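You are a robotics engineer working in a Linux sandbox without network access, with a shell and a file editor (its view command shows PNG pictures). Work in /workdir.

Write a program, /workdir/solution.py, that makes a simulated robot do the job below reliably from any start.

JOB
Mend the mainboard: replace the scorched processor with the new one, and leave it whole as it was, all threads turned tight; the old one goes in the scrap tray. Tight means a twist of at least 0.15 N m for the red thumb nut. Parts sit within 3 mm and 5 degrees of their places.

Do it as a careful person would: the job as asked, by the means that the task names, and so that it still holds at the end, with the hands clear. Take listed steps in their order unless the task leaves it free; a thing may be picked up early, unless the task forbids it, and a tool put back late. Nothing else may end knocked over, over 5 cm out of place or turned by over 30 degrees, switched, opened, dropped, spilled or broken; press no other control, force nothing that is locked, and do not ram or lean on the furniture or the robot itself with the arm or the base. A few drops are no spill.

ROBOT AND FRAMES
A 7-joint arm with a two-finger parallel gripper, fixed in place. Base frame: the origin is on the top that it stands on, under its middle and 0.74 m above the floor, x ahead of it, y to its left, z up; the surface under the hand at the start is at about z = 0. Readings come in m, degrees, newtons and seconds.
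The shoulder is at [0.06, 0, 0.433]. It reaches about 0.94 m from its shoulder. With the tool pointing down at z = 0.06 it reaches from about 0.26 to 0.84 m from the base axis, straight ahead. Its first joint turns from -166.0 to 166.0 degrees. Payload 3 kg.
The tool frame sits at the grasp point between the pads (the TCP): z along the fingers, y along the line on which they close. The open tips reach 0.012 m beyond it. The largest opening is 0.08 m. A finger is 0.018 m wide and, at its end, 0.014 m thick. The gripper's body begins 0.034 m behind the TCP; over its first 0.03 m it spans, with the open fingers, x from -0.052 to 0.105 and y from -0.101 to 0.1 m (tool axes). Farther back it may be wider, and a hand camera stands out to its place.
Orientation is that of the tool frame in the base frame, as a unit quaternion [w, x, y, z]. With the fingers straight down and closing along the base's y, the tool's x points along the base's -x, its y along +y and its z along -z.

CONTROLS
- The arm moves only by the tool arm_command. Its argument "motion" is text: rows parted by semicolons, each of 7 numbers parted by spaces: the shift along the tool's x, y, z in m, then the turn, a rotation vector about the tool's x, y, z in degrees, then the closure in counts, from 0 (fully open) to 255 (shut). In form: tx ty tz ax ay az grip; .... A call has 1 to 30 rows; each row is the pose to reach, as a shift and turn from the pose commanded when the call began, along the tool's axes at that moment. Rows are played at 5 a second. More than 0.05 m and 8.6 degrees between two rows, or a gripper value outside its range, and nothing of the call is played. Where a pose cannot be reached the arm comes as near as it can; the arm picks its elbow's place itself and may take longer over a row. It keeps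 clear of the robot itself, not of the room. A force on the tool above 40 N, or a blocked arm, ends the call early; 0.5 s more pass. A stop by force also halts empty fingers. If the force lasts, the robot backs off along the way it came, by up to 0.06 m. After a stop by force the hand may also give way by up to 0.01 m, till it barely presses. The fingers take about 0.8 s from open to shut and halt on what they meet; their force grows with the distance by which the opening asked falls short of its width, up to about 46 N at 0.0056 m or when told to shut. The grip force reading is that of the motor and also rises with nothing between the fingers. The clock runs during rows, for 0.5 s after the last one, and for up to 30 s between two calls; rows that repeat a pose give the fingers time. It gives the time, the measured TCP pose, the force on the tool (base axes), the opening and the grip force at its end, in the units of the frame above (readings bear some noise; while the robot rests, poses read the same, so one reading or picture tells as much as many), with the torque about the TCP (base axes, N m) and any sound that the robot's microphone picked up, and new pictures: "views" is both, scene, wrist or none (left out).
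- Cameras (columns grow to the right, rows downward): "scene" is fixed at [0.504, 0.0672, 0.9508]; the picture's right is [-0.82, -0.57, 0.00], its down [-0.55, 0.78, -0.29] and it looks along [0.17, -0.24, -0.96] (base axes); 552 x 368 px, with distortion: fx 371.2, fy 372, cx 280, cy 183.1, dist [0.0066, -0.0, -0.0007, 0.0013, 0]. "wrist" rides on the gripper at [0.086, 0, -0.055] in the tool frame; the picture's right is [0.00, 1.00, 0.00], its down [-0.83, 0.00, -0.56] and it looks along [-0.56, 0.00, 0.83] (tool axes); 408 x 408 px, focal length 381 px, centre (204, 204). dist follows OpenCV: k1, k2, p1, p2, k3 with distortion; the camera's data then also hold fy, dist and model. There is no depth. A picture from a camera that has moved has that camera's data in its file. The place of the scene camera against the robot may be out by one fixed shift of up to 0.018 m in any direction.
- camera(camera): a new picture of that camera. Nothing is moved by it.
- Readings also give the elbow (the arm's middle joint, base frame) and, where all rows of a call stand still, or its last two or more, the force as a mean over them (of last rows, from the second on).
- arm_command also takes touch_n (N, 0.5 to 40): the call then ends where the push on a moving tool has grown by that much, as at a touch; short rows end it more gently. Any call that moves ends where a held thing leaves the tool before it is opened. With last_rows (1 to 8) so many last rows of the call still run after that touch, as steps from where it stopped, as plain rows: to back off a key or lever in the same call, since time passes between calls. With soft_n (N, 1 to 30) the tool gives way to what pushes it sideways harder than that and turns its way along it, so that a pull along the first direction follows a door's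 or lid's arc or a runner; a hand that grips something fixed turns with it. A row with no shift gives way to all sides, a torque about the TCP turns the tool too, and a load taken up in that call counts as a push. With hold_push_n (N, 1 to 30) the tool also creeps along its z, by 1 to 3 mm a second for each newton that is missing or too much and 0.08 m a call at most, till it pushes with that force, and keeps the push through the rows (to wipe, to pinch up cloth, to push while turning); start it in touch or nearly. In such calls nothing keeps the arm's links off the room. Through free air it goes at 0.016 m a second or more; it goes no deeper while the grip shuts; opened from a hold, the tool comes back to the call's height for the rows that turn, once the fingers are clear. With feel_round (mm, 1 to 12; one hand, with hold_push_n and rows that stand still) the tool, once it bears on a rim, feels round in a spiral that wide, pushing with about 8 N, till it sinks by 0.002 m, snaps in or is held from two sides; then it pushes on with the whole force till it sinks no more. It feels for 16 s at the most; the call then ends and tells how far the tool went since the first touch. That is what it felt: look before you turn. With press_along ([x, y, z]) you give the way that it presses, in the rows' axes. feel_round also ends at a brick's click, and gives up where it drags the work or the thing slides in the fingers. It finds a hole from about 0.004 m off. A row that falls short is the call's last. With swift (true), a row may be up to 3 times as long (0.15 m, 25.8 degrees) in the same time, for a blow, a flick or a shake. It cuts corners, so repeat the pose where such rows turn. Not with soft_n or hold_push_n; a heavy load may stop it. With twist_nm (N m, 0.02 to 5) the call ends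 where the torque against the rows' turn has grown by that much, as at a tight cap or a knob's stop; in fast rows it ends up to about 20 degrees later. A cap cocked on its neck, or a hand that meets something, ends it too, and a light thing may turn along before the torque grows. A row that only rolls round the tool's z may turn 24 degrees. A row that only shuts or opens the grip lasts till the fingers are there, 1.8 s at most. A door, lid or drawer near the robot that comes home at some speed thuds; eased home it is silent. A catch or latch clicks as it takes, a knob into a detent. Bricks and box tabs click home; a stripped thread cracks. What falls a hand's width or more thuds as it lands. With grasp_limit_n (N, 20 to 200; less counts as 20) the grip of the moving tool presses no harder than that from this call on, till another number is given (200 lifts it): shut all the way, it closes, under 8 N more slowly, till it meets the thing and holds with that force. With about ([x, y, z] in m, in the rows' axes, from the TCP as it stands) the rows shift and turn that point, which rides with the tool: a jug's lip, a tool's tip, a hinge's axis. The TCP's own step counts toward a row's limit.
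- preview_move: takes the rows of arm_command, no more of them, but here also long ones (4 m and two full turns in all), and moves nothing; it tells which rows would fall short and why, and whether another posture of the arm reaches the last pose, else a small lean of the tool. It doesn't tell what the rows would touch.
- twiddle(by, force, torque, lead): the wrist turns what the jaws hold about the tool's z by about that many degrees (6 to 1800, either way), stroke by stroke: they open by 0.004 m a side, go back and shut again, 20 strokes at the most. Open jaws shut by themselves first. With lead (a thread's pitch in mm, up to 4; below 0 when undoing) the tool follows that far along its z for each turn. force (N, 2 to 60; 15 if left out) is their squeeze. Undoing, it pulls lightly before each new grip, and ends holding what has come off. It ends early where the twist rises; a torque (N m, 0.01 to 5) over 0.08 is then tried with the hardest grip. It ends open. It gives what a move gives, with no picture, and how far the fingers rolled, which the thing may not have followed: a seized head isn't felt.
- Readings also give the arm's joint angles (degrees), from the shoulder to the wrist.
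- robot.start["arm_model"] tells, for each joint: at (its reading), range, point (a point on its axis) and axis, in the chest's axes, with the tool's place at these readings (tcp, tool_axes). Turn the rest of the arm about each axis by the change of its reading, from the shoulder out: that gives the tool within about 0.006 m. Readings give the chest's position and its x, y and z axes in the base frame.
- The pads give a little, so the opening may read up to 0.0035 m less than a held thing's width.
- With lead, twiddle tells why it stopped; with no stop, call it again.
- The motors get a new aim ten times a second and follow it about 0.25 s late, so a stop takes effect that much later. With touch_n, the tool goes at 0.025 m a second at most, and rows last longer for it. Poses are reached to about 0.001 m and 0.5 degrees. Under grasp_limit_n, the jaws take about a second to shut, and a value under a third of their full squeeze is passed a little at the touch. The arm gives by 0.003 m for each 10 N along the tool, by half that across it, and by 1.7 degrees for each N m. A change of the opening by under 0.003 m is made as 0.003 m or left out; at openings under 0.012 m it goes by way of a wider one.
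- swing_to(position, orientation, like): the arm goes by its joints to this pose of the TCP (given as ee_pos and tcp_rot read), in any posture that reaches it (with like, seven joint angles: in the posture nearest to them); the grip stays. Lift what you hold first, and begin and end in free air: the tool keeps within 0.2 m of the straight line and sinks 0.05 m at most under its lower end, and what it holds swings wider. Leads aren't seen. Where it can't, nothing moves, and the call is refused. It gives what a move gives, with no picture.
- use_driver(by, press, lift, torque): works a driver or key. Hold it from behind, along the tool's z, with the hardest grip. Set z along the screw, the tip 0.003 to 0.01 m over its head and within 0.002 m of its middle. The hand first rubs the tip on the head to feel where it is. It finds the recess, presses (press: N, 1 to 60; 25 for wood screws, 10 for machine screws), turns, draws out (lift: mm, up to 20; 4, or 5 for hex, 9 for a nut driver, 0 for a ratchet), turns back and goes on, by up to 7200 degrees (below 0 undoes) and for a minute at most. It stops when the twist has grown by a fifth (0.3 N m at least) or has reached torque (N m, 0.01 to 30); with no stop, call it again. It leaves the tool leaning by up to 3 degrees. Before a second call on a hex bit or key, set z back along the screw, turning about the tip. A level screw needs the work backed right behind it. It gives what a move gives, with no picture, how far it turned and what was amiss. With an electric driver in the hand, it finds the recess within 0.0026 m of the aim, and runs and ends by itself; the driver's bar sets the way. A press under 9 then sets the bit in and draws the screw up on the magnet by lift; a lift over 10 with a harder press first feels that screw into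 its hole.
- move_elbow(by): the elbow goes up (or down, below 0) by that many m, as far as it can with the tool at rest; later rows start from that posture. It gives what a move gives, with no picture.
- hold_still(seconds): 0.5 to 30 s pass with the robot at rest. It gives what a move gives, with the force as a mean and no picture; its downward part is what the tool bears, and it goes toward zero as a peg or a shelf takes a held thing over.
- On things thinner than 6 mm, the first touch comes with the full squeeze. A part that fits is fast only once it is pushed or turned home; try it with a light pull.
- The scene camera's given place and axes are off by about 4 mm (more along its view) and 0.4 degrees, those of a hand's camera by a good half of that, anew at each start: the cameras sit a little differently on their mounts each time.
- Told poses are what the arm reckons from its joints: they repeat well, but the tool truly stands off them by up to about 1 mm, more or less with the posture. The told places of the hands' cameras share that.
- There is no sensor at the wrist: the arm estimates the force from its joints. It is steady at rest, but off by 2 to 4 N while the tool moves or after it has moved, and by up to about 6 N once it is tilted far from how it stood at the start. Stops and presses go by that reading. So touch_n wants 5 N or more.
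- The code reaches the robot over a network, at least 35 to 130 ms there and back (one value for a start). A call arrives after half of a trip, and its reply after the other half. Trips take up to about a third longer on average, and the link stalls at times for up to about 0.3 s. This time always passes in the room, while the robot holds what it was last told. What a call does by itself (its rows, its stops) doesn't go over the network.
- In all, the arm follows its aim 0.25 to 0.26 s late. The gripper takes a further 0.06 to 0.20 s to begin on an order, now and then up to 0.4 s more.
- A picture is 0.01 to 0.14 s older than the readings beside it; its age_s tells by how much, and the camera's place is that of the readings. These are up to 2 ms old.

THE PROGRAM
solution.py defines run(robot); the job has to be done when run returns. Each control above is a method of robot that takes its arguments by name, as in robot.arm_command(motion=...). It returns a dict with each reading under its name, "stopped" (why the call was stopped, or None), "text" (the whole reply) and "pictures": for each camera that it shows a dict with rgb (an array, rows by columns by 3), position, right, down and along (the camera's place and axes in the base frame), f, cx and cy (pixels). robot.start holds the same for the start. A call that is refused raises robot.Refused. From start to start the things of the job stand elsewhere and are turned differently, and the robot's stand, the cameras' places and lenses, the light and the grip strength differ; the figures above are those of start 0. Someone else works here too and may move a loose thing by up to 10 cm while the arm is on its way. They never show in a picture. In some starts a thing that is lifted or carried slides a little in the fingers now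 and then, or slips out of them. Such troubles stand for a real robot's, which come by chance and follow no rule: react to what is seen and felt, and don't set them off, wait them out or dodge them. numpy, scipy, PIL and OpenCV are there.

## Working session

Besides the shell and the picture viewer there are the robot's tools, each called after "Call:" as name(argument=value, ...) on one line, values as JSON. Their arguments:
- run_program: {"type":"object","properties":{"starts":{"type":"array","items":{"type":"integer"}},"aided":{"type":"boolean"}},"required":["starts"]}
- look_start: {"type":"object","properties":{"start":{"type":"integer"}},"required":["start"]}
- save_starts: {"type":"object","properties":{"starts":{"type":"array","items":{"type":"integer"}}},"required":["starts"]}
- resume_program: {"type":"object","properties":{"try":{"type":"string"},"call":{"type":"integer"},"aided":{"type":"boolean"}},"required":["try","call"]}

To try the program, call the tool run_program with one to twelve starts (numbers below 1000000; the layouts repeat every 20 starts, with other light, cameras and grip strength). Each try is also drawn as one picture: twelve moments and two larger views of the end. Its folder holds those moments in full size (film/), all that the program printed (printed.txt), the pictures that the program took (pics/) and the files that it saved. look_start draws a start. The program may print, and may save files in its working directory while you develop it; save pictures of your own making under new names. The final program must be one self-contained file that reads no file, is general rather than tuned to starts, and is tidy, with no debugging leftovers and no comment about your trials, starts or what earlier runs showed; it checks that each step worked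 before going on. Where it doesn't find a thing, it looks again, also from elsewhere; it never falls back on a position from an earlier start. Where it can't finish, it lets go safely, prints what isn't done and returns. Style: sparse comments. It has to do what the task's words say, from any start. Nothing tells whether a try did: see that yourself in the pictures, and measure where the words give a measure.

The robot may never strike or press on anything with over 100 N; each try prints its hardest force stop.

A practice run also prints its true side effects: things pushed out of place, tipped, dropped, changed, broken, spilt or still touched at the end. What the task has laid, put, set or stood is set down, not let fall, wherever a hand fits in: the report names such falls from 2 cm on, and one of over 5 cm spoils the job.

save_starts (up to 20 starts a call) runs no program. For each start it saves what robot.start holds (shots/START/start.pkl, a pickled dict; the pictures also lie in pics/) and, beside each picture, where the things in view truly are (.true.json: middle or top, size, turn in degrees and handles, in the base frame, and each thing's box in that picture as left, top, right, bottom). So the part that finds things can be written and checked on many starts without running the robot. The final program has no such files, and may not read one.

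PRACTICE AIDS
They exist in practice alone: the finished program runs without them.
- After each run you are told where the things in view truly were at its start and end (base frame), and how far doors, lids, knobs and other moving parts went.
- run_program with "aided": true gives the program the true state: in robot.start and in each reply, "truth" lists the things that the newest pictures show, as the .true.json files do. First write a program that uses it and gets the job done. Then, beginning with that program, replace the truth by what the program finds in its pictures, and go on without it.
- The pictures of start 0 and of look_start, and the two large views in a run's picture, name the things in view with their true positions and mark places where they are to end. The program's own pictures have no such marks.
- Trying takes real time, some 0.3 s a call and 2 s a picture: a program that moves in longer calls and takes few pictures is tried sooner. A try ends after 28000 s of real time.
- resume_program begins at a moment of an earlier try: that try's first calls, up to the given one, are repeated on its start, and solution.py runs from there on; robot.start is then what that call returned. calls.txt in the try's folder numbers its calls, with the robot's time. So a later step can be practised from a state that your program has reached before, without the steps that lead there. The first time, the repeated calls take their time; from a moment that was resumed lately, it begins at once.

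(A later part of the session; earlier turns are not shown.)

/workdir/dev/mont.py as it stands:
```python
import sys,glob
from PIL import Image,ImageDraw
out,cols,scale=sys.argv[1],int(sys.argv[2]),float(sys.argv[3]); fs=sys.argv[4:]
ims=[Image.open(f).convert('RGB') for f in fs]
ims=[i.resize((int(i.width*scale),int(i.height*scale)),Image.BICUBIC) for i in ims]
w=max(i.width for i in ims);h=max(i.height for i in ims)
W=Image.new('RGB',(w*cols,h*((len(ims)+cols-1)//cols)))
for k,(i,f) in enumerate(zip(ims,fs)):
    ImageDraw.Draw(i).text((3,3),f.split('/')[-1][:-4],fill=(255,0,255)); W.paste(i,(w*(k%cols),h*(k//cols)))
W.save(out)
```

View /workdir/pics/m.png

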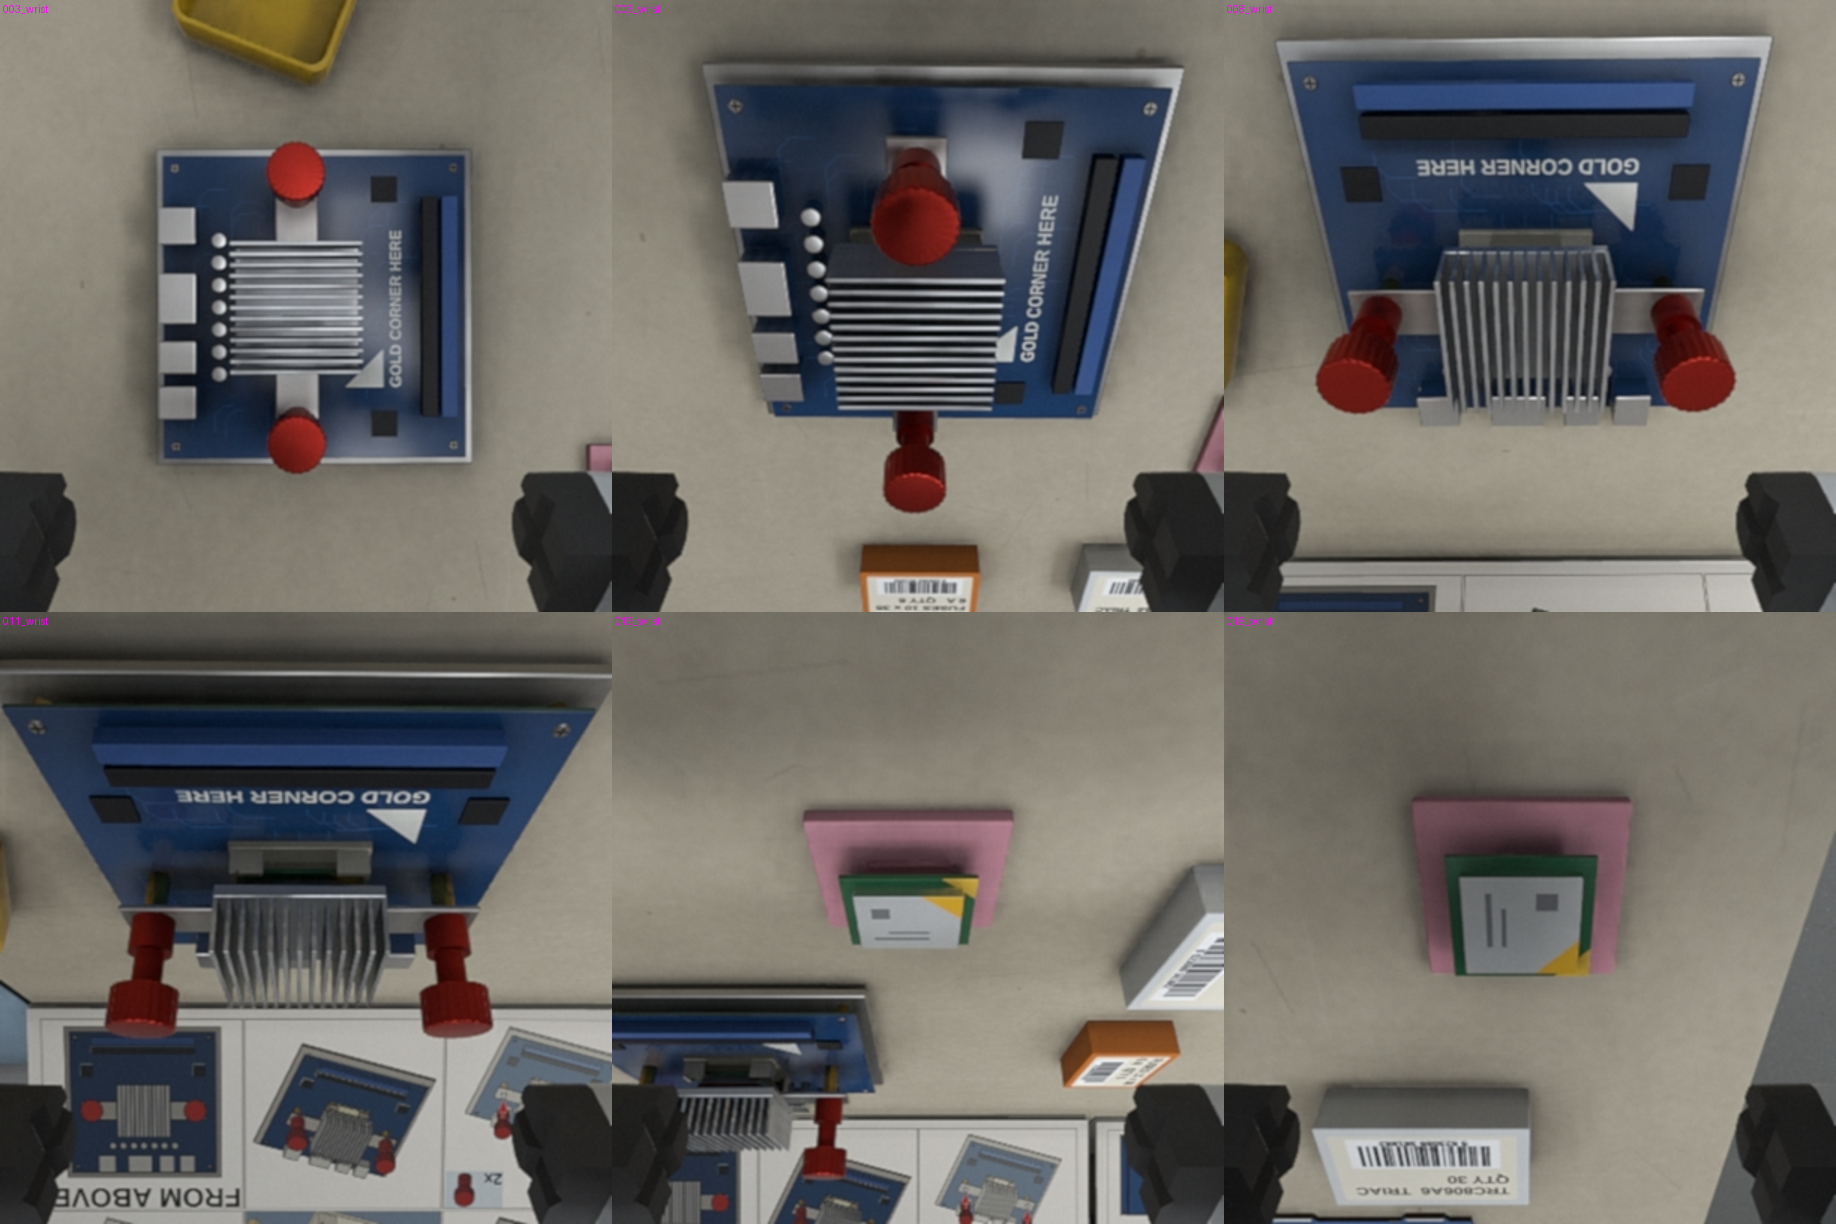

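View /workdir/pics/m2.png

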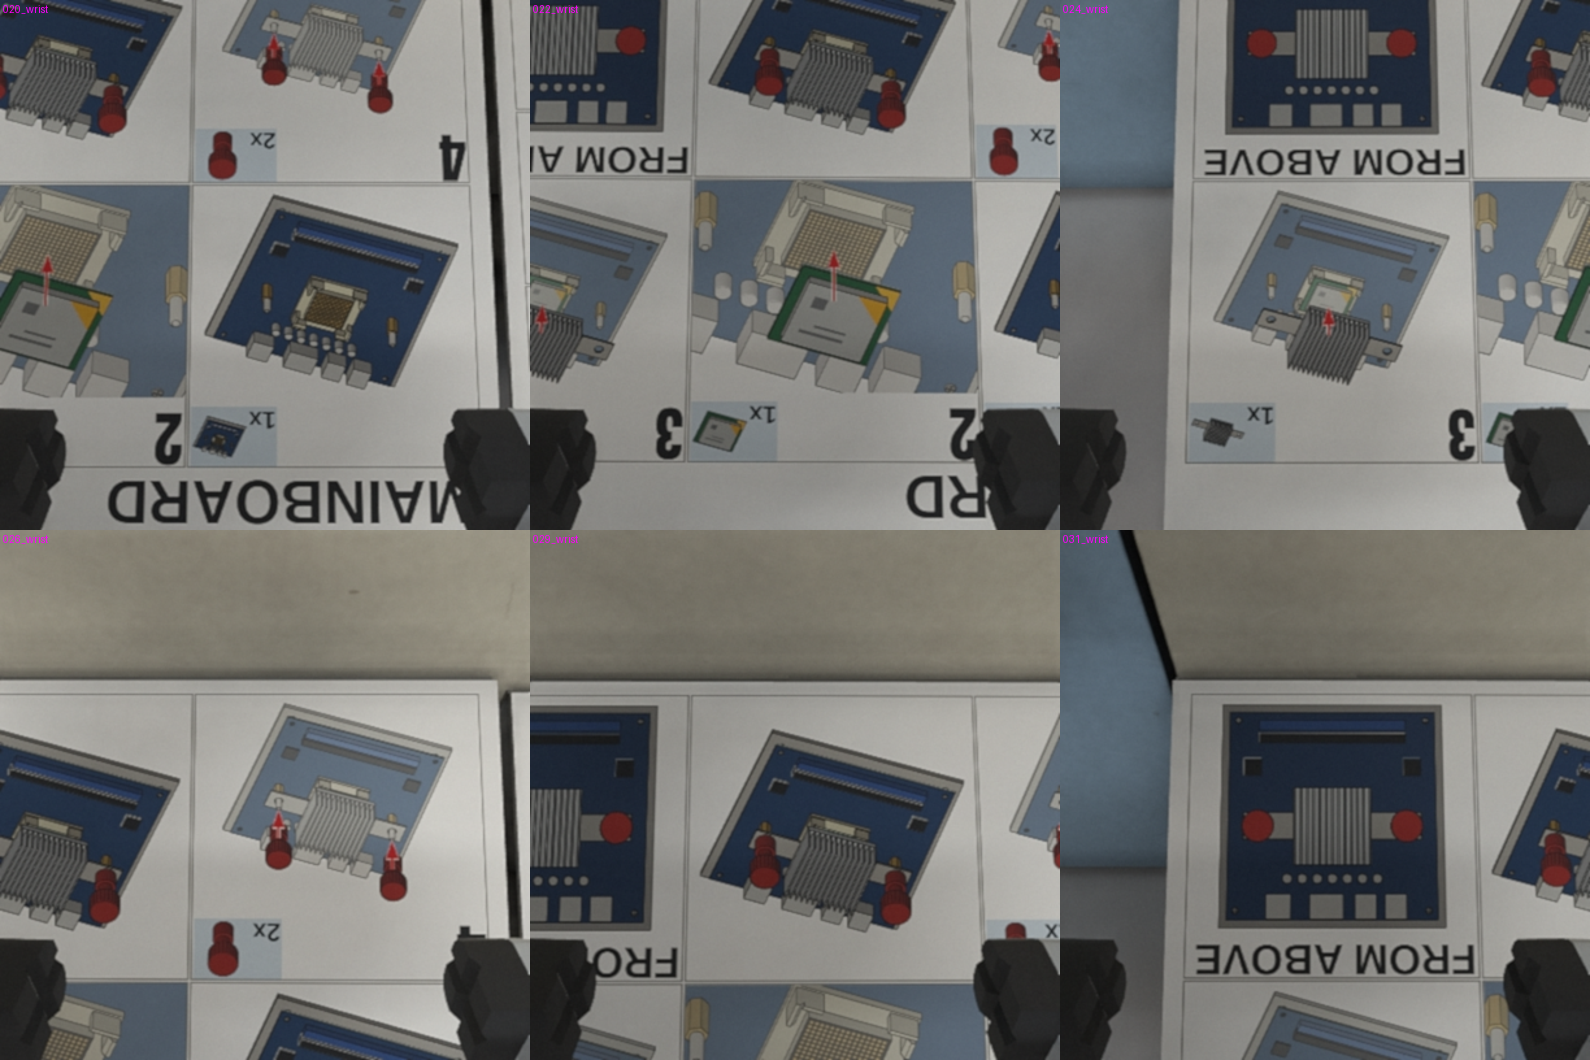

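```bash
cd /workdir; cat > dev/base.py <<'E'
import numpy as np, cv2, json
from scipy.spatial.transform import Rotation as Rot

def qmat(q): return Rot.from_quat([q[1],q[2],q[3],q[0]]).as_matrix()
DOWN=np.diag([-1.,1,-1])
def down(yaw=0,pitch=0):
    return Rot.from_euler('z',yaw,degrees=True).as_matrix()@Rot.from_euler('y',pitch,degrees=True).as_matrix()@DOWN
def counts(w): return int(np.clip(round(255*(1-w/0.08)),0,255))
class Arm:
    def __init__(s,robot,grip=0):
        s.r=robot; s.last=robot.start; s.grip=grip; s.sync(); s.truth=robot.start.get('truth')
    def sync(s): s.cp,s.cR=s.p,s.R
    @property
    def p(s): return np.array(s.last['ee_pos'])
    @property
    def R(s): return qmat(s.last['tcp_rot'])
    def note(s,r,tag=''):
        s.last=r
        e=Rot.from_matrix(s.R@DOWN).as_euler('zyx',degrees=True)
        print(tag,'|t',r['time'],'p',np.round(s.p*1e3,1),'err',np.round((s.p-s.cp)*1e3,1),'e',np.round(e,1),'F',r['force'],'T',r['torque'],'w',r['width'],r['gripper_force'],'|',r['stopped'],' | '.join(l for l in r['text'].split('\n') if not l.startswith(('chest','elbow','truth','time','ee_pos','tcp_rot','force:','torque','width','gripper_f','joint'))))
        return r
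    def rows(s,p,R,step=0.04,turn=7,n=None):
        d=s.cR.T@(np.array(p)-s.cp); a=Rot.from_matrix(s.cR.T@R).as_rotvec(degrees=True)
        n=n or max(1,int(np.ceil(max(np.linalg.norm(d)/step,np.linalg.norm(a)/turn))))
        return [list(d*k/n)+list(a*k/n)+[s.grip] for k in range(1,n+1)]
    def play(s,rows,tag='',**k):
        m='; '.join(' '.join(f'{v:.5f}' for v in r[:6])+f' {int(r[6])}' for r in rows)
        r=s.r.arm_command(motion=m,**k)
        s.cp=s.cp+s.cR@np.array(rows[-1][:3]); s.cR=s.cR@Rot.from_rotvec(rows[-1][3:6],degrees=True).as_matrix()
        s.note(r,tag+(str(k) if k else ''))
        if r['stopped'] or 'hold_push_n' in k or 'soft_n' in k: s.sync()
        return r
    def go(s,p,R=None,step=0.04,hold=0,**k):
        R=s.cR if R is None else R
        while True:
            rows=s.rows(p,R,step); rows+=[rows[-1]]*hold
            if len(rows)<=30: return s.play(rows,f'go',**k)
            s.play(rows[:30])
    def jaws(s,w,**k):
        s.grip=counts(w); return s.play([[0]*6+[s.grip]],f'jaws {w}',**k)
    def call(s,name,**k):
        r=s.note(getattr(s.r,name)(**k),name+str(k)); s.sync(); return r
    def pic(s,c='wrist'):
        r=s.r.camera(camera=c); s.truth=r.get('truth'); return r['pictures'][c]
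    def look(s,target,dist,R):
        cam=np.array([0.086,0,-0.055]); al=np.array([-0.5628,0,0.8265])
        p=np.array(target)-R@(cam+al*dist)
        s.go(p,R); return s.pic()
def show(tr,names=('processor','finned cooler','red thumb nut','scorched processor','mainboard')):
    for t in tr or []:
        if t['name'] in names and 'centre' in t: print('    T',t['name'],t['centre'],t['yaw'],t['tilt'],t['foot_top_z'])
E
cat dev/base.py > solution.py; cat >> solution.py <<'E'
def run(robot):
    a=Arm(robot)
    a.go([0.5,-0.2,0.3],down())
    a.jaws(0.04)
    a.go([0.48,-0.253,0.1])
    a.go([0.48,-0.253,0.1],hold=3)
    a.pic()
    a.go([0.48,-0.253,0.068],step=0.01)
    a.pic()
    a.jaws(0,grasp_limit_n=20)
    a.pic()
    for i in range(8):
        r=a.call('twiddle',by=-360,lead=-1.0,force=20)
        a.pic(); show(a.truth,('red thumb nut','mainboard'))
        if r['width']<0.024: break
    print(r['text'])
    a.go(a.p+[0,0,0.03],step=0.005)
    a.pic(); show(a.truth)
E
```

```text
(no output)
```

Call:
run_program(starts=[14], aided=true)

```text
start 14: the program ran to its end; ended at 226 s after 25 calls; force stops 0; side effects: pc nut1 is still touched; picture: runs/004_start14/film.png
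truly, at the start (base frame, m): processor middle [0.625, -0.085, 0.018], turned 180.0 degrees; finned cooler middle [0.53, -0.253, 0.04], turned -180.0 degrees; red thumb nut middle [0.58, -0.253, 0.051], turned -180.0 degrees; red thumb nut middle [0.48, -0.253, 0.051], turned -180.0 degrees; scrap tray top [0.371, -0.26, 0.004], turned -21.0 degrees; chip stand middle [0.625, -0.085, 0.008], turned 180.0 degrees; white triac carton middle [0.735, -0.12, 0.009], turned -90.0 degrees; cartridge fuse middle [0.27, -0.119, 0.011], turned -180.0 degrees
truly, at the end (base frame, m): processor middle [0.625, -0.085, 0.018], turned 180.0 degrees; finned cooler middle [0.53, -0.253, 0.04], turned -180.0 degrees; red thumb nut middle [0.58, -0.253, 0.051], turned 180.0 degrees; red thumb nut middle [0.48, -0.253, 0.091], turned 12.0 degrees; mainboard middle [0.53, -0.245, 0.02], turned 180.0 degrees; scrap tray middle [0.371, -0.26, 0.011], turned -21.0 degrees; chip stand middle [0.625, -0.085, 0.008], turned 180.0 degrees; cartridge fuse middle [0.27, -0.163, 0.011], turned -180.0 degrees; fuse rest middle [0.27, -0.14, 0.005], turned 180.0 degrees; cartridge fuse middle [0.27, -0.119, 0.011], turned -180.0 degrees; orange fuse carton middle [0.735, -0.25, 0.009], turned -90.0 degrees; leaflet middle [0.56, -0.539, 0.133], turned 180.0 degrees; white triac carton middle [0.735, -0.12, 0.009], turned -90.0 degrees; dimmer cover middle [0.197, -0.345, 0.041], turned 180.0 degrees; ring choke middle [0.2, -0.175, 0.007], turned -180.0 degrees; ring choke middle [0.2, -0.115, 0.007], turned -180.0 degrees
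ut [0.58, -0.253, 0.051] 180.0 0 [0.032, 0.07]
    T red thumb nut [0.48, -0.253, 0.054] 172.0 0 [0.035, 0.073]
    T mainboard [0.53, -0.245, 0.02] 180.0 0 [0.0, 0.041]
twiddle{'by': -360, 'lead': -1.0, 'force': 20} |t 173.8 p [ 480.9 -252.9   70. ] err [0.2 0.2 0.6] e [-179.9   -0.    -0.3] F [-0.6, 0.5, 1.0] T [0.01, -0.12, -0.08] w 0.0343 0.0 | None mean force: [-0.53, 0.59, 0.94] | fingers rolled: -360.0 | strokes: 3
    T red thumb nut [0.58, -0.253, 0.051] 180.0 0 [0.032, 0.07]
    T red thumb nut [0.48, -0.253, 0.054] 172.0 0 [0.035, 0.073]
    T mainboard [0.53, -0.245, 0.02] 180.0 0 [0.0, 0.041]
twiddle{'by': -360, 'lead': -1.0, 'force': 20} |t 207.1 p [ 479.8 -253.    70.1] err [-1.1 -0.1  0.1] e [-1.798e+02 -2.000e-01 -1.000e-01] F [-0.5, 0.5, 0.0] T [0.14, -0.18, -0.01] w 0.0343 0.1 | None mean force: [-0.56, 0.52, 0.06] | fingers rolled: -360.0 | strokes: 3
    T red thumb nut [0.58, -0.253, 0.051] 180.0 0 [0.032, 0.07]
    T red thumb nut [0.48, -0.253, 0.055] 172.0 0 [0.036, 0.074]
    T mainboard [0.53, -0.245, 0.02] 180.0 0 [0.0, 0.041]
twiddle{'by': -360, 'lead': -1.0, 'force': 20} |t 224.2 p [ 480.1 -252.9   75.7] err [0.3 0.1 5.6] e [-1.599e+02 -4.000e-01 -1.000e-01] F [-0.5, 0.5, 0.1] T [0.08, -0.04, -0.15] w 0.0214 20.5 | it has come off its thread and is still held fingers rolled: -200.0 | strokes: 2 | stopped: it has come off its thread and is still held
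    T red thumb nut [0.58, -0.253, 0.051] 180.0 0 [0.032, 0.07]
    T red thumb nut [0.48, -0.253, 0.061] 12.0 0 [0.042, 0.08]
    T mainboard [0.53, -0.245, 0.02] 180.0 0 [0.0, 0.041]
time: 224.2
ee_pos: [0.4801, -0.2529, 0.0757]
tcp_rot: [0.001, 0.985, 0.175, 0.003]
force: [-0.5, 0.5, 0.1]
torque: [0.08, -0.04, -0.15]
width: 0.0214
gripper_force: 20.5
joint angles: [-70.8, 43.0, 31.3, 129.0, -60.9, 23.8, -188.4]
elbow: [0.188, -0.238, 0.616]
chest position: [0.0001, 0.0002, 0.433]
chest axes: [[1.0, 0.0, 0.0], [0.0, 1.0, 0.0], [0.0, 0.0, 1.0]]
fingers rolled: -200.0
strokes: 2
stopped: it has come off its thread and is still held
go |t 226.2 p [ 480.2 -252.5  105.7] err [ 0.1  0.4 -0. ] e [-159.9   -0.3   -0.2] F [-0.6, 1.2, 0.4] T [0.04, -0.04, -0.08] w 0.0214 20.1 | None 
    T processor [0.625, -0.085, 0.018] 180.0 0 [0.015, 0.02]
    T finned cooler [0.53, -0.253, 0.04] -180.0 0 [0.026, 0.054]
    T red thumb nut [0.58, -0.253, 0.051] 180.0 0 [0.032, 0.07]
    T red thumb nut [0.48, -0.253, 0.091] 12.0 0 [0.072, 0.11]
    T mainboard [0.53, -0.245, 0.02] 180.0 0 [0.0, 0.041]
```

```bash
cd /workdir; grep -v "mainboard\|0.58, " runs/004_start14/printed.txt | head -17; python3 dev/mont.py pics/m.png 3 1.2 $(ls runs/004_start14/pics/*wrist.png | sed -n '2,5p;12,13p')
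```

```text
go |t 2.3 p [ 500.  -200.3  300.3] err [ 0.  -0.3  0.3] e [ 0.  0. -0.] F [-0.2, 1.0, 0.6] T [-0.03, -0.02, -0.02] w 0.08 0.1 | None 
jaws 0.04 |t 3.5 p [ 500.  -200.1  300.3] err [ 0.  -0.1  0.3] e [ 0.  0. -0.] F [-0.1, 0.9, 0.7] T [-0.02, -0.02, -0.01] w 0.04 0.0 | None mean force: [-0.02, 1.07, 0.76]
go |t 5.2 p [ 479.8 -253.7   99.9] err [-0.2 -0.7 -0.1] e [ 0.1  0.  -0. ] F [0.0, 0.1, 1.0] T [0.21, -0.1, -0.01] w 0.04 0.2 | None 
go |t 6.6 p [ 479.6 -253.4  100.1] err [-0.4 -0.4  0.1] e [ 0.1  0.  -0. ] F [0.4, 0.1, 0.6] T [0.2, -0.07, -0.01] w 0.04 0.0 | None mean force: [0.2, 0.26, 0.72]
go |t 8.0 p [ 480.4 -253.1   67.7] err [ 0.4 -0.1 -0.3] e [ 0.1  0.  -0. ] F [-0.4, -0.3, 1.9] T [0.31, -0.12, 0.0] w 0.04 0.1 | None 
jaws 0{'grasp_limit_n': 20} |t 10.0 p [ 480.4 -253.1   67.8] err [ 0.4 -0.1 -0.2] e [ 0.  0. -0.] F [-0.4, -0.5, 2.0] T [0.33, -0.11, 0.0] w 0.0212 19.7 | None mean force: [-0.38, -0.46, 2.05]
twiddle{'by': -360, 'lead': -1.0, 'force': 20} |t 42.0 p [ 480.3 -253.    68.3] err [0.3 0.  0.3] e [ 1.79e+02 -1.00e-01 -2.00e-01] F [-0.3, 0.0, 0.4] T [0.09, -0.06, 0.08] w 0.0331 0.0 | None mean force: [-0.37, -0.06, 0.44] | fingers rolled: -360.0 | strokes: 4
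    T red thumb nut [0.48, -0.253, 0.051] 173.0 0 [0.032, 0.07]
twiddle{'by': -360, 'lead': -1.0, 'force': 20} |t 75.3 p [ 481.2 -253.    68.7] err [0.9 0.  0.4] e [ 1.79e+02 -2.00e-01 -1.00e-01] F [-0.3, 0.2, 0.0] T [0.18, -0.1, -0.07] w 0.0343 0.1 | None mean force: [-0.27, 0.24, 0.03] | fingers rolled: -360.0 | strokes: 3
    T red thumb nut [0.48, -0.253, 0.052] 172.0 0 [0.033, 0.071]
twiddle{'by': -360, 'lead': -1.0, 'force': 20} |t 107.6 p [ 480.6 -253.2   69.1] err [-0.6 -0.2  0.4] e [1.793e+02 2.000e-01 1.000e-01] F [0.0, 0.4, 0.6] T [-0.05, 0.04, -0.12] w 0.0343 0.1 | None mean force: [0.09, 0.44, 0.74] | fingers rolled: -360.0 | strokes: 3
    T red thumb nut [0.48, -0.253, 0.053] 172.0 0 [0.034, 0.072]
twiddle{'by': -360, 'lead': -1.0, 'force': 20} |t 140.6 p [ 480.7 -253.1   69.4] err [0.1 0.1 0.3] e [ 1.798e+02  1.000e-01 -2.000e-01] F [0.3, 0.6, 0.7] T [0.15, 0.0, -0.05] w 0.0343 0.1 | None mean force: [0.29, 0.43, 0.83] | fingers rolled: -360.0 | strokes: 3
    T red thumb nut [0.48, -0.253, 0.054] 172.0 0 [0.035, 0.073]
twiddle{'by': -360, 'lead': -1.0, 'force': 20} |t 173.8 p [ 480.9 -252.9   70. ] err [0.2 0.2 0.6] e [-179.9   -0.    -0.3] F [-0.6, 0.5, 1.0] T [0.01, -0.12, -0.08] w 0.0343 0.0 | None mean force: [-0.53, 0.59, 0.94] | fingers rolled: -360.0 | strokes: 3
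    T red thumb nut [0.48, -0.253, 0.054] 172.0 0 [0.035, 0.073]
twiddle{'by': -360, 'lead': -1.0, 'force': 20} |t 207.1 p [ 479.8 -253.    70.1] err [-1.1 -0.1  0.1] e [-1.798e+02 -2.000e-01 -1.000e-01] F [-0.5, 0.5, 0.0] T [0.14, -0.18, -0.01] w 0.0343 0.1 | None mean force: [-0.56, 0.52, 0.06] | fingers rolled: -360.0 | strokes: 3
```

View /workdir/pics/m.png

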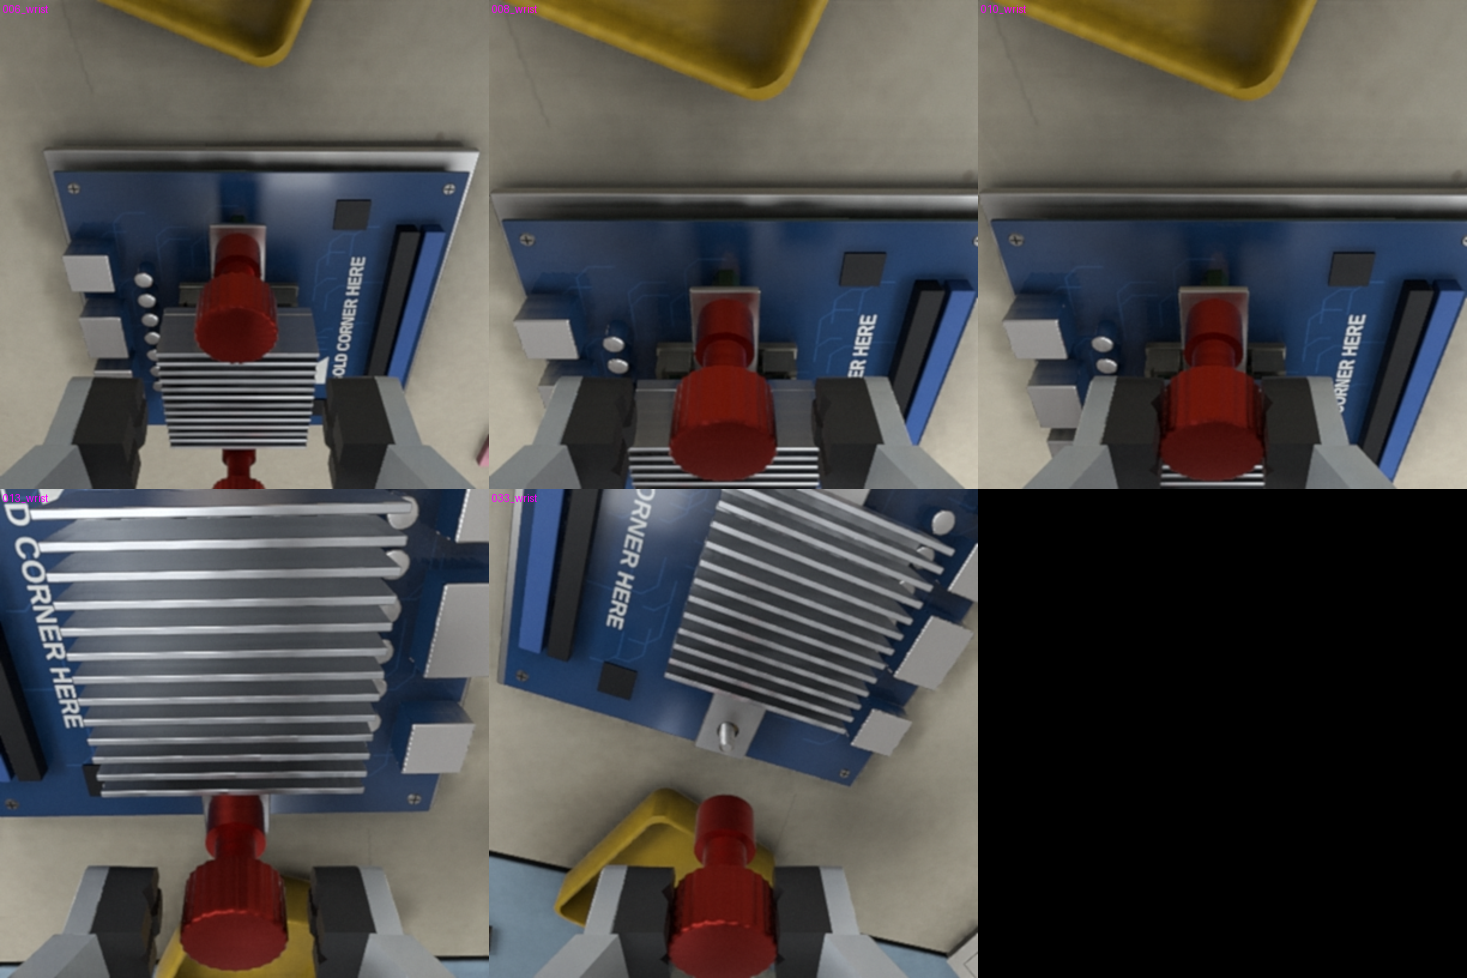

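```bash
cd /workdir; sed -i 's/^import numpy as np, cv2, json/import numpy as np, cv2, json\nnp.set_printoptions(suppress=True)/' dev/base.py; cat dev/base.py > solution.py; cat >> solution.py <<'E'
def run(robot):
    a=Arm(robot,255)
    a.go([0.48,-0.253,0.13],down(-80))
    a.go([0.48,-0.10,0.12],down())
    a.go([0.48,-0.10,0.045])
    a.pic()
    a.go([0.48,-0.10,0.028],step=0.001,touch_n=5)
    a.pic(); show(a.truth)
    a.jaws(0.04)
    a.go([0.48,-0.10,0.11])
    a.pic(); show(a.truth)
    a.go([0.58,-0.253,0.11])
    a.pic()
    a.go([0.58,-0.253,0.068],step=0.01)
    for i in range(3):
        r=a.call('twiddle',by=-1800,lead=-0.7,force=20)
        a.pic(); show(a.truth,('red thumb nut',))
        if r['width']<0.024: break
    a.grip=255
    a.go(a.p+[0,0,0.04],step=0.005)
    a.go(a.cp,down(-80))
    a.go([0.54,-0.10,0.12],down())
    a.go([0.54,-0.10,0.045])
    a.go([0.54,-0.10,0.028],step=0.001,touch_n=5)
    a.jaws(0.04)
    a.go([0.54,-0.10,0.11])
    a.pic(); show(a.truth)
    a.grip=0
    a.go([0.53,-0.253,0.11])
    a.pic()
    a.look([0.53,-0.253,0.03],0.2,down(-90,-30))
    a.go([0.53,-0.253,0.11],down())
    a.go([0.53,-0.253,0.048],step=0.01)
    a.pic()
E
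```

```text
(no output)
```

Call:
resume_program(try="004_start14", call=25, aided=true)

```text
start 14: the program ran to its end; ended at 345 s after 45 calls; force stops 8, the hardest at 43 N; side effects: pc board was pushed out of place; picture: runs/005_start14/film.png
truly, at the start (base frame, m): processor middle [0.625, -0.085, 0.018], turned 180.0 degrees; finned cooler middle [0.53, -0.253, 0.04], turned -180.0 degrees; red thumb nut middle [0.58, -0.253, 0.051], turned -180.0 degrees; red thumb nut middle [0.48, -0.253, 0.051], turned -180.0 degrees; scrap tray top [0.371, -0.26, 0.004], turned -21.0 degrees; chip stand middle [0.625, -0.085, 0.008], turned 180.0 degrees; white triac carton middle [0.735, -0.12, 0.009], turned -90.0 degrees; cartridge fuse middle [0.27, -0.119, 0.011], turned -180.0 degrees
truly, at the end (base frame, m): processor middle [0.631, -0.061, 0.018], turned 151.0 degrees; finned cooler middle [0.479, -0.076, 0.04], turned -172.0 degrees; red thumb nut middle [0.529, -0.069, 0.051], turned -172.0 degrees; red thumb nut middle [0.367, -0.021, 0.01], turned 28.0 degrees; scrap tray middle [0.371, -0.26, 0.011], turned -21.0 degrees; mainboard middle [0.479, -0.068, 0.02], turned -172.0 degrees; orange fuse carton middle [0.735, -0.25, 0.009], turned -90.0 degrees; chip stand middle [0.631, -0.061, 0.008], turned 151.0 degrees; white triac carton middle [0.735, -0.12, 0.009], turned -90.0 degrees; cartridge fuse middle [0.27, -0.163, 0.011], turned -180.0 degrees; fuse rest middle [0.27, -0.14, 0.005], turned 180.0 degrees; leaflet middle [0.56, -0.539, 0.133], turned 180.0 degrees; cartridge fuse middle [0.27, -0.119, 0.011], turned -180.0 degrees; blue mailer right inner wall middle [0.829, -0.159, 0.002], turned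 to 0.0 degrees (shut 90.0, open 0.0); ring choke middle [0.2, -0.175, 0.007], turned -180.0 degrees; dimmer cover middle [0.197, -0.345, 0.041], turned 180.0 degrees
truly, parts that move: blue mailer right inner wall turns from 90 (shut) to 0 (open) degrees: 0 at the start, 0 to 0 on the way, 0 at the end; blue mailer right wall top turns from 90 (shut) to 0 (open) degrees: 0 at the start, 0 to 0 on the way, 0 at the end; blue mailer right back ear turns from 90 (shut) to 0 (open) degrees: 0 at the start, 0 to 0 on the way, 0 at the end; blue mailer right outer wall turns from 90 (shut) to 0 (open) degrees: -0 at the start, -0 to -0 on the way, -0 at the end
one stops so far: 8, the hardest at 43 N
 |t 334.9 p [ 544.2 -112.6   35.2] err [ 2.6 -6.8  6.9] e [-131.2    0.3    0. ] F [2.9, -15.5, 17.3] T [0.79, 0.05, 0.37] w 0.0 0.1 | None stops so far: 8, the hardest at 43 N
go{'touch_n': 5} |t 336.1 p [ 543.8 -112.2   35.2] err [  3.8 -12.2   7.2] e [-131.1    0.2    0.2] F [-1.3, 0.6, 1.0] T [0.18, -0.16, -0.11] w 0.0 0.6 | stopped in row 3: the force on the tool changed by as much as was asked; the commanded pose now lies on the row's line, as far along as the tool got stops so far: 8, the hardest at 43 N | stopped in row 3: the force on the tool changed by as much as was asked; the commanded pose now lies on the row's line, as far along as the tool got
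jaws 0.04 |t 337.4 p [ 545.3 -114.3   35.4] err [ 1.5 -2.1  0.2] e [-131.2    0.2    0.2] F [3.7, -3.9, -0.6] T [0.24, 0.0, -0.05] w 0.0393 0.0 | None mean force: [2.8, -2.55, -0.38] | stops so far: 8, the hardest at 43 N
go |t 338.4 p [ 540.5 -100.1  109.8] err [ 0.5 -0.1 -0.2] e [-131.2    0.     0.1] F [-0.2, 1.5, -0.4] T [0.01, -0.03, -0.03] w 0.04 0.2 | None stops so far: 8, the hardest at 43 N
    T processor [0.631, -0.061, 0.018] 151.0 0 [0.015, 0.02]
    T finned cooler [0.479, -0.076, 0.04] -172.0 0 [0.026, 0.054]
    T red thumb nut [0.529, -0.069, 0.051] -172.0 0 [0.032, 0.07]
    T red thumb nut [0.367, -0.021, 0.01] 28.0 81 [-0.007, 0.027]
    T scorched processor [0.48, -0.076, 0.024] -172.0 0 [0.022, 0.027]
    T mainboard [0.479, -0.068, 0.02] -172.0 0 [0.0, 0.041]
go |t 340.6 p [ 531.1 -249.8  110.2] err [1.1 3.2 0.2] e [-131.2    0.     0.1] F [-1.1, -0.5, 0.5] T [0.19, -0.23, 0.02] w 0.08 0.0 | None stops so far: 8, the hardest at 43 N
go |t 342.1 p [ 530.2 -247.6  110.9] err [  0.2 -72.8  -1.3] e [-129.7    0.6   -1.1] F [-0.6, 0.2, 0.5] T [0.15, -0.06, -0.04] w 0.08 0.1 | None out of reach, approached as far as the arm can: row 1 (row 1: joint 7 at its end (1 is at the shoulder); short by 0.006 m and 4.0 degrees) | stops so far: 8, the hardest at 43 N
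go |t 343.0 p [ 530.2 -247.5  110.9] err [0.2 5.5 0.9] e [-129.7    0.6   -1.1] F [-0.5, 0.2, 0.6] T [0.14, -0.05, -0.04] w 0.08 0.1 | None out of reach, approached as far as the arm can: row 1 (row 1: joint 7 at its end (1 is at the shoulder); short by 0.006 m and 7.0 degrees) | stops so far: 8, the hardest at 43 N
go |t 344.9 p [ 529.6 -248.5   48.5] err [-0.4  4.5  0.5] e [-129.7    0.6   -1.1] F [-1.1, 0.3, 1.0] T [0.11, -0.09, 0.02] w 0.08 0.0 | None stops so far: 8, the hardest at 43 N
```

```bash
cd /workdir; d=$(ls -d runs/* | tail -1); echo $d; grep -v "mainboard\|T proc" $d/printed.txt | head -32; tail -1 $d/calls.txt; python3 dev/mont.py pics/m.png 3 1.2 $(ls $d/pics/*wrist.png | tail -10| sed -n '2,4p;8,10p')
```

```text
runs/005_start14
go |t 228.7 p [ 480.4 -252.4  113.9] err [  0.4   0.6 -16.1] e [-131.6   -0.1    0. ] F [0.8, 0.1, 1.0] T [-0.08, -0.01, 0.07] w 0.0214 20.3 | None out of reach, approached as far as the arm can: row 5 (row 5: joint 7 at its end (1 is at the shoulder); short by 0.002 m and 5.0 degrees)
go |t 230.2 p [ 480.5 -252.2  113.7] err [   0.5 -152.2   -6.3] e [-131.1   -0.1    0. ] F [0.5, -0.6, 0.4] T [0.14, -0.02, 0.05] w 0.0214 20.4 | None out of reach, approached as far as the arm can: row 1 (row 1: joint 7 at its end (1 is at the shoulder); short by 0.012 m and 6.0 degrees)
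go |t 231.4 p [ 479.2 -254.1   65.7] err [  -0.8 -154.1   20.7] e [-131.3    0.    -0. ] F [-5.5, -1.2, 3.3] T [-0.05, -0.31, 0.13] w 0.0214 20.4 | stopped in row 2: the force on the tool passed its limit at 40 N (the readings are from after the stop); the commanded pose is now the measured one stops so far: 1, the hardest at 40 N | stopped in row 2: the force on the tool passed its limit at 40 N (the readings are from after the stop); the commanded pose is now the measured one
 |t 238.0 p [ 480.4 -232.9   65.8] err [ 1.  -7.9  7.2] e [-132.2   -0.1   -0.6] F [-5.3, -17.1, 18.6] T [0.04, -0.48, -0.31] w 0.0214 20.3 | None stops so far: 1, the hardest at 40 N
 |t 241.1 p [ 480.8 -223.5   65.6] err [  1.3 -27.6  14.1] e [-132.4   -0.5   -0.8] F [-2.8, 3.3, 2.2] T [0.07, -0.28, -0.02] w 0.0214 20.2 | stopped in row 13: the force on the tool passed its limit at 40 N (the readings are from after the stop); the commanded pose is now the measured one stops so far: 2, the hardest at 40 N | stopped in row 13: the force on the tool passed its limit at 40 N (the readings are from after the stop); the commanded pose is now the measured one
 |t 247.6 p [ 481.5 -205.7   65.2] err [  0.9 -10.7   8.3] e [-133.2   -0.7   -1.6] F [-3.8, -19.7, 24.1] T [-0.03, -0.45, -0.38] w 0.0214 20.2 | None stops so far: 2, the hardest at 40 N
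 |t 249.0 p [ 481.3 -204.1   65.1] err [  0.9 -37.6  16.9] e [-133.2   -0.8   -1.5] F [-1.1, 2.4, 3.4] T [0.03, -0.05, 0.05] w 0.0214 20.9 | stopped in row 5: the force on the tool passed its limit at 41 N (the readings are from after the stop); the commanded pose is now the measured one stops so far: 3, the hardest at 41 N | stopped in row 5: the force on the tool passed its limit at 41 N (the readings are from after the stop); the commanded pose is now the measured one
 |t 254.8 p [ 482.6 -193.4   64.9] err [  1.7 -17.4   9.8] e [-133.6   -1.4   -2.6] F [1.1, 1.0, 2.6] T [0.09, -0.12, -0.09] w 0.0214 20.4 | stopped in row 26: the force on the tool passed its limit at 40 N (the readings are from after the stop); the commanded pose is now the measured one stops so far: 4, the hardest at 41 N | stopped in row 26: the force on the tool passed its limit at 40 N (the readings are from after the stop); the commanded pose is now the measured one
 |t 261.3 p [ 483.9 -176.7   64.2] err [  2.1 -11.   10.3] e [-134.4   -2.1   -4. ] F [1.0, -22.5, 27.4] T [-0.44, -0.75, -0.48] w 0.0219 23.0 | None stops so far: 4, the hardest at 41 N
 |t 262.8 p [ 483.8 -175.6   64.4] err [  2.7 -37.7  21.4] e [-134.9   -2.3   -4.1] F [-1.9, -1.4, 3.7] T [0.22, -0.04, -0.14] w 0.0216 21.7 | stopped in row 5: the force on the tool passed its limit at 43 N (the readings are from after the stop); the commanded pose is now the measured one stops so far: 5, the hardest at 43 N | stopped in row 5: the force on the tool passed its limit at 43 N (the readings are from after the stop); the commanded pose is now the measured one
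 |t 268.1 p [ 484.8 -167.8   64.3] err [  2.4 -19.2  12.9] e [-135.5   -2.7   -5.2] F [0.5, -0.9, 1.1] T [0.23, 0.05, 0.02] w 0.0214 21.6 | stopped in row 24: the force on the tool passed its limit at 40 N (the readings are from after the stop); the commanded pose is now the measured one stops so far: 6, the hardest at 43 N | stopped in row 24: the force on the tool passed its limit at 40 N (the readings are from after the stop); the commanded pose is now the measured one
 |t 273.5 p [ 484.2 -159.1   63.3] err [  1.2 -17.4  13. ] e [-135.8   -3.    -5.3] F [-0.5, -0.7, 2.2] T [0.12, -0.01, 0.12] w 0.0214 21.0 | stopped in row 25: the force on the tool passed its limit at 40 N (the readings are from after the stop); the commanded pose is now the measured one stops so far: 7, the hardest at 43 N | stopped in row 25: the force on the tool passed its limit at 40 N (the readings are from after the stop); the commanded pose is now the measured one
 |t 280.1 p [ 482.2 -134.4   47.9] err [-0.2 -1.  -0.1] e [-134.   -2.   -3.] F [-0.3, 0.2, 0.6] T [0.21, -0.02, 0.13] w 0.0214 20.4 | None stops so far: 7, the hardest at 43 N
 |t 286.6 p [ 479.9 -107.9   32.4] err [-0.6 -0.2 -0.2] e [-131.9   -0.2   -0.5] F [-2.5, 0.8, 3.5] T [0.07, 0.01, 0.0] w 0.0214 20.6 | None stops so far: 7, the hardest at 43 N
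go{'touch_n': 5} |t 288.0 p [ 479.6 -107.4   31.5] err [-0.4 -7.4  3.5] e [-132.2   -0.3   -0.7] F [-0.5, 0.4, 2.1] T [0.19, -0.07, 0.01] w 0.0214 20.2 | stopped in row 4: the force on the tool changed by as much as was asked; the commanded pose now lies on the row's line, as far along as the tool got stops so far: 7, the hardest at 43 N | stopped in row 4: the force on the tool changed by as much as was asked; the commanded pose now lies on the row's line, as far along as the tool got
    T finned cooler [0.527, -0.202, 0.04] 167.0 0 [0.026, 0.053]
    T red thumb nut [0.574, -0.214, 0.05] 167.0 0 [0.031, 0.069]
    T red thumb nut [0.472, -0.116, 0.027] 36.0 46 [0.005, 0.05]
jaws 0.04 |t 289.2 p [ 480.5 -107.8   31.7] err [ 0.9 -0.4  0.2] e [-131.7   -0.3   -0.7] F [-0.2, 0.0, 1.7] T [0.17, -0.05, 0.02] w 0.0403 0.1 | None mean force: [-0.74, 0.21, 1.95] | stops so far: 7, the hardest at 43 N
go |t 290.1 p [ 480.9 -100.1  110. ] err [ 0.9 -0.1  0. ] e [-131.7   -0.4   -0.7] F [0.5, 0.2, -0.6] T [0.12, 0.05, -0.17] w 0.0403 0.1 | None stops so far: 7, the hardest at 43 N
    T finned cooler [0.527, -0.202, 0.04] 167.0 0 [0.026, 0.054]
    T red thumb nut [0.574, -0.214, 0.051] 167.0 0 [0.032, 0.07]
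    T red thumb nut [0.467, -0.103, 0.01] -44.0 83 [-0.007, 0.027]
    T scorched processor [0.525, -0.203, 0.024] 166.0 0 [0.022, 0.027]
go |t 291.7 p [ 581.5 -249.9  109.2] err [ 1.5  3.1 -0.8] e [-131.7   -0.2   -0.5] F [-0.5, -0.4, -0.9] T [0.16, 0.0, 0.1] w 0.0403 0.0 | None stops so far: 7, the hardest at 43 N
go |t 293.3 p [ 580.5 -249.7   67.5] err [ 0.5  3.3 -0.5] e [-131.7   -0.3   -0.7] F [0.3, 0.3, 1.4] T [0.17, -0.08, 0.16] w 0.0403 0.1 | None stops so far: 7, the hardest at 43 N
twiddle{'by': -1800, 'lead': -0.7, 'force': 20} |t 297.2 p [ 580.5 -249.7   67.9] err [ 0.5  3.3 -0.1] e [-131.7   -0.3   -0.7] F [0.1, 0.5, 0.7] T [0.0, -0.13, -0.03] w 0.0 32.9 | the jaws are shut, and hold nothing mean force: [0.09, 0.49, 0.79] | stops so far: 7, the hardest at 43 N | fingers rolled: 0.0 | strokes: 0 | stopped: the jaws are shut, and hold nothing
    T red thumb nut [0.574, -0.214, 0.051] 167.0 0 [0.032, 0.07]
    T red thumb nut [0.467, -0.103, 0.01] -44.0 83 [-0.007, 0.027]
go |t 299.4 p [ 580.9 -249.6  107.3] err [ 0.4  0.1 -0.6] e [-131.7   -0.3   -0.7] F [-0.2, 0.5, -0.8] T [0.13, -0.08, -0.15] w 0.0 32.2 | None stops so far: 7, the hardest at 43 N
go |t 300.1 p [ 581.  -249.6  107.2] err [ 0.5  0.1 -0.7] e [-131.7   -0.3   -0.7] F [-0.2, 0.5, -0.9] T [0.13, -0.08, -0.15] w 0.0 32.4 | None out of reach, approached as far as the arm can: row 1 (row 1: joint 7 at its end (1 is at the shoulder); short by 0.0 m and 6.0 degrees) | stops so far: 7, the hardest at 43 N
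go |t 300.9 p [ 581.  -249.6  107.2] err [  41.  -149.6  -12.8] e [-131.7   -0.3   -0.7] F [-0.2, 0.6, -0.8] T [0.12, -0.08, -0.15] w 0.0 32.2 | None out of reach, approached as far as the arm can: row 1 (row 1: joint 7 at its end (1 is at the shoulder); short by 0.013 m and 7.0 degrees) | stops so far: 7, the hardest at 43 N
70 345.0 s camera
```

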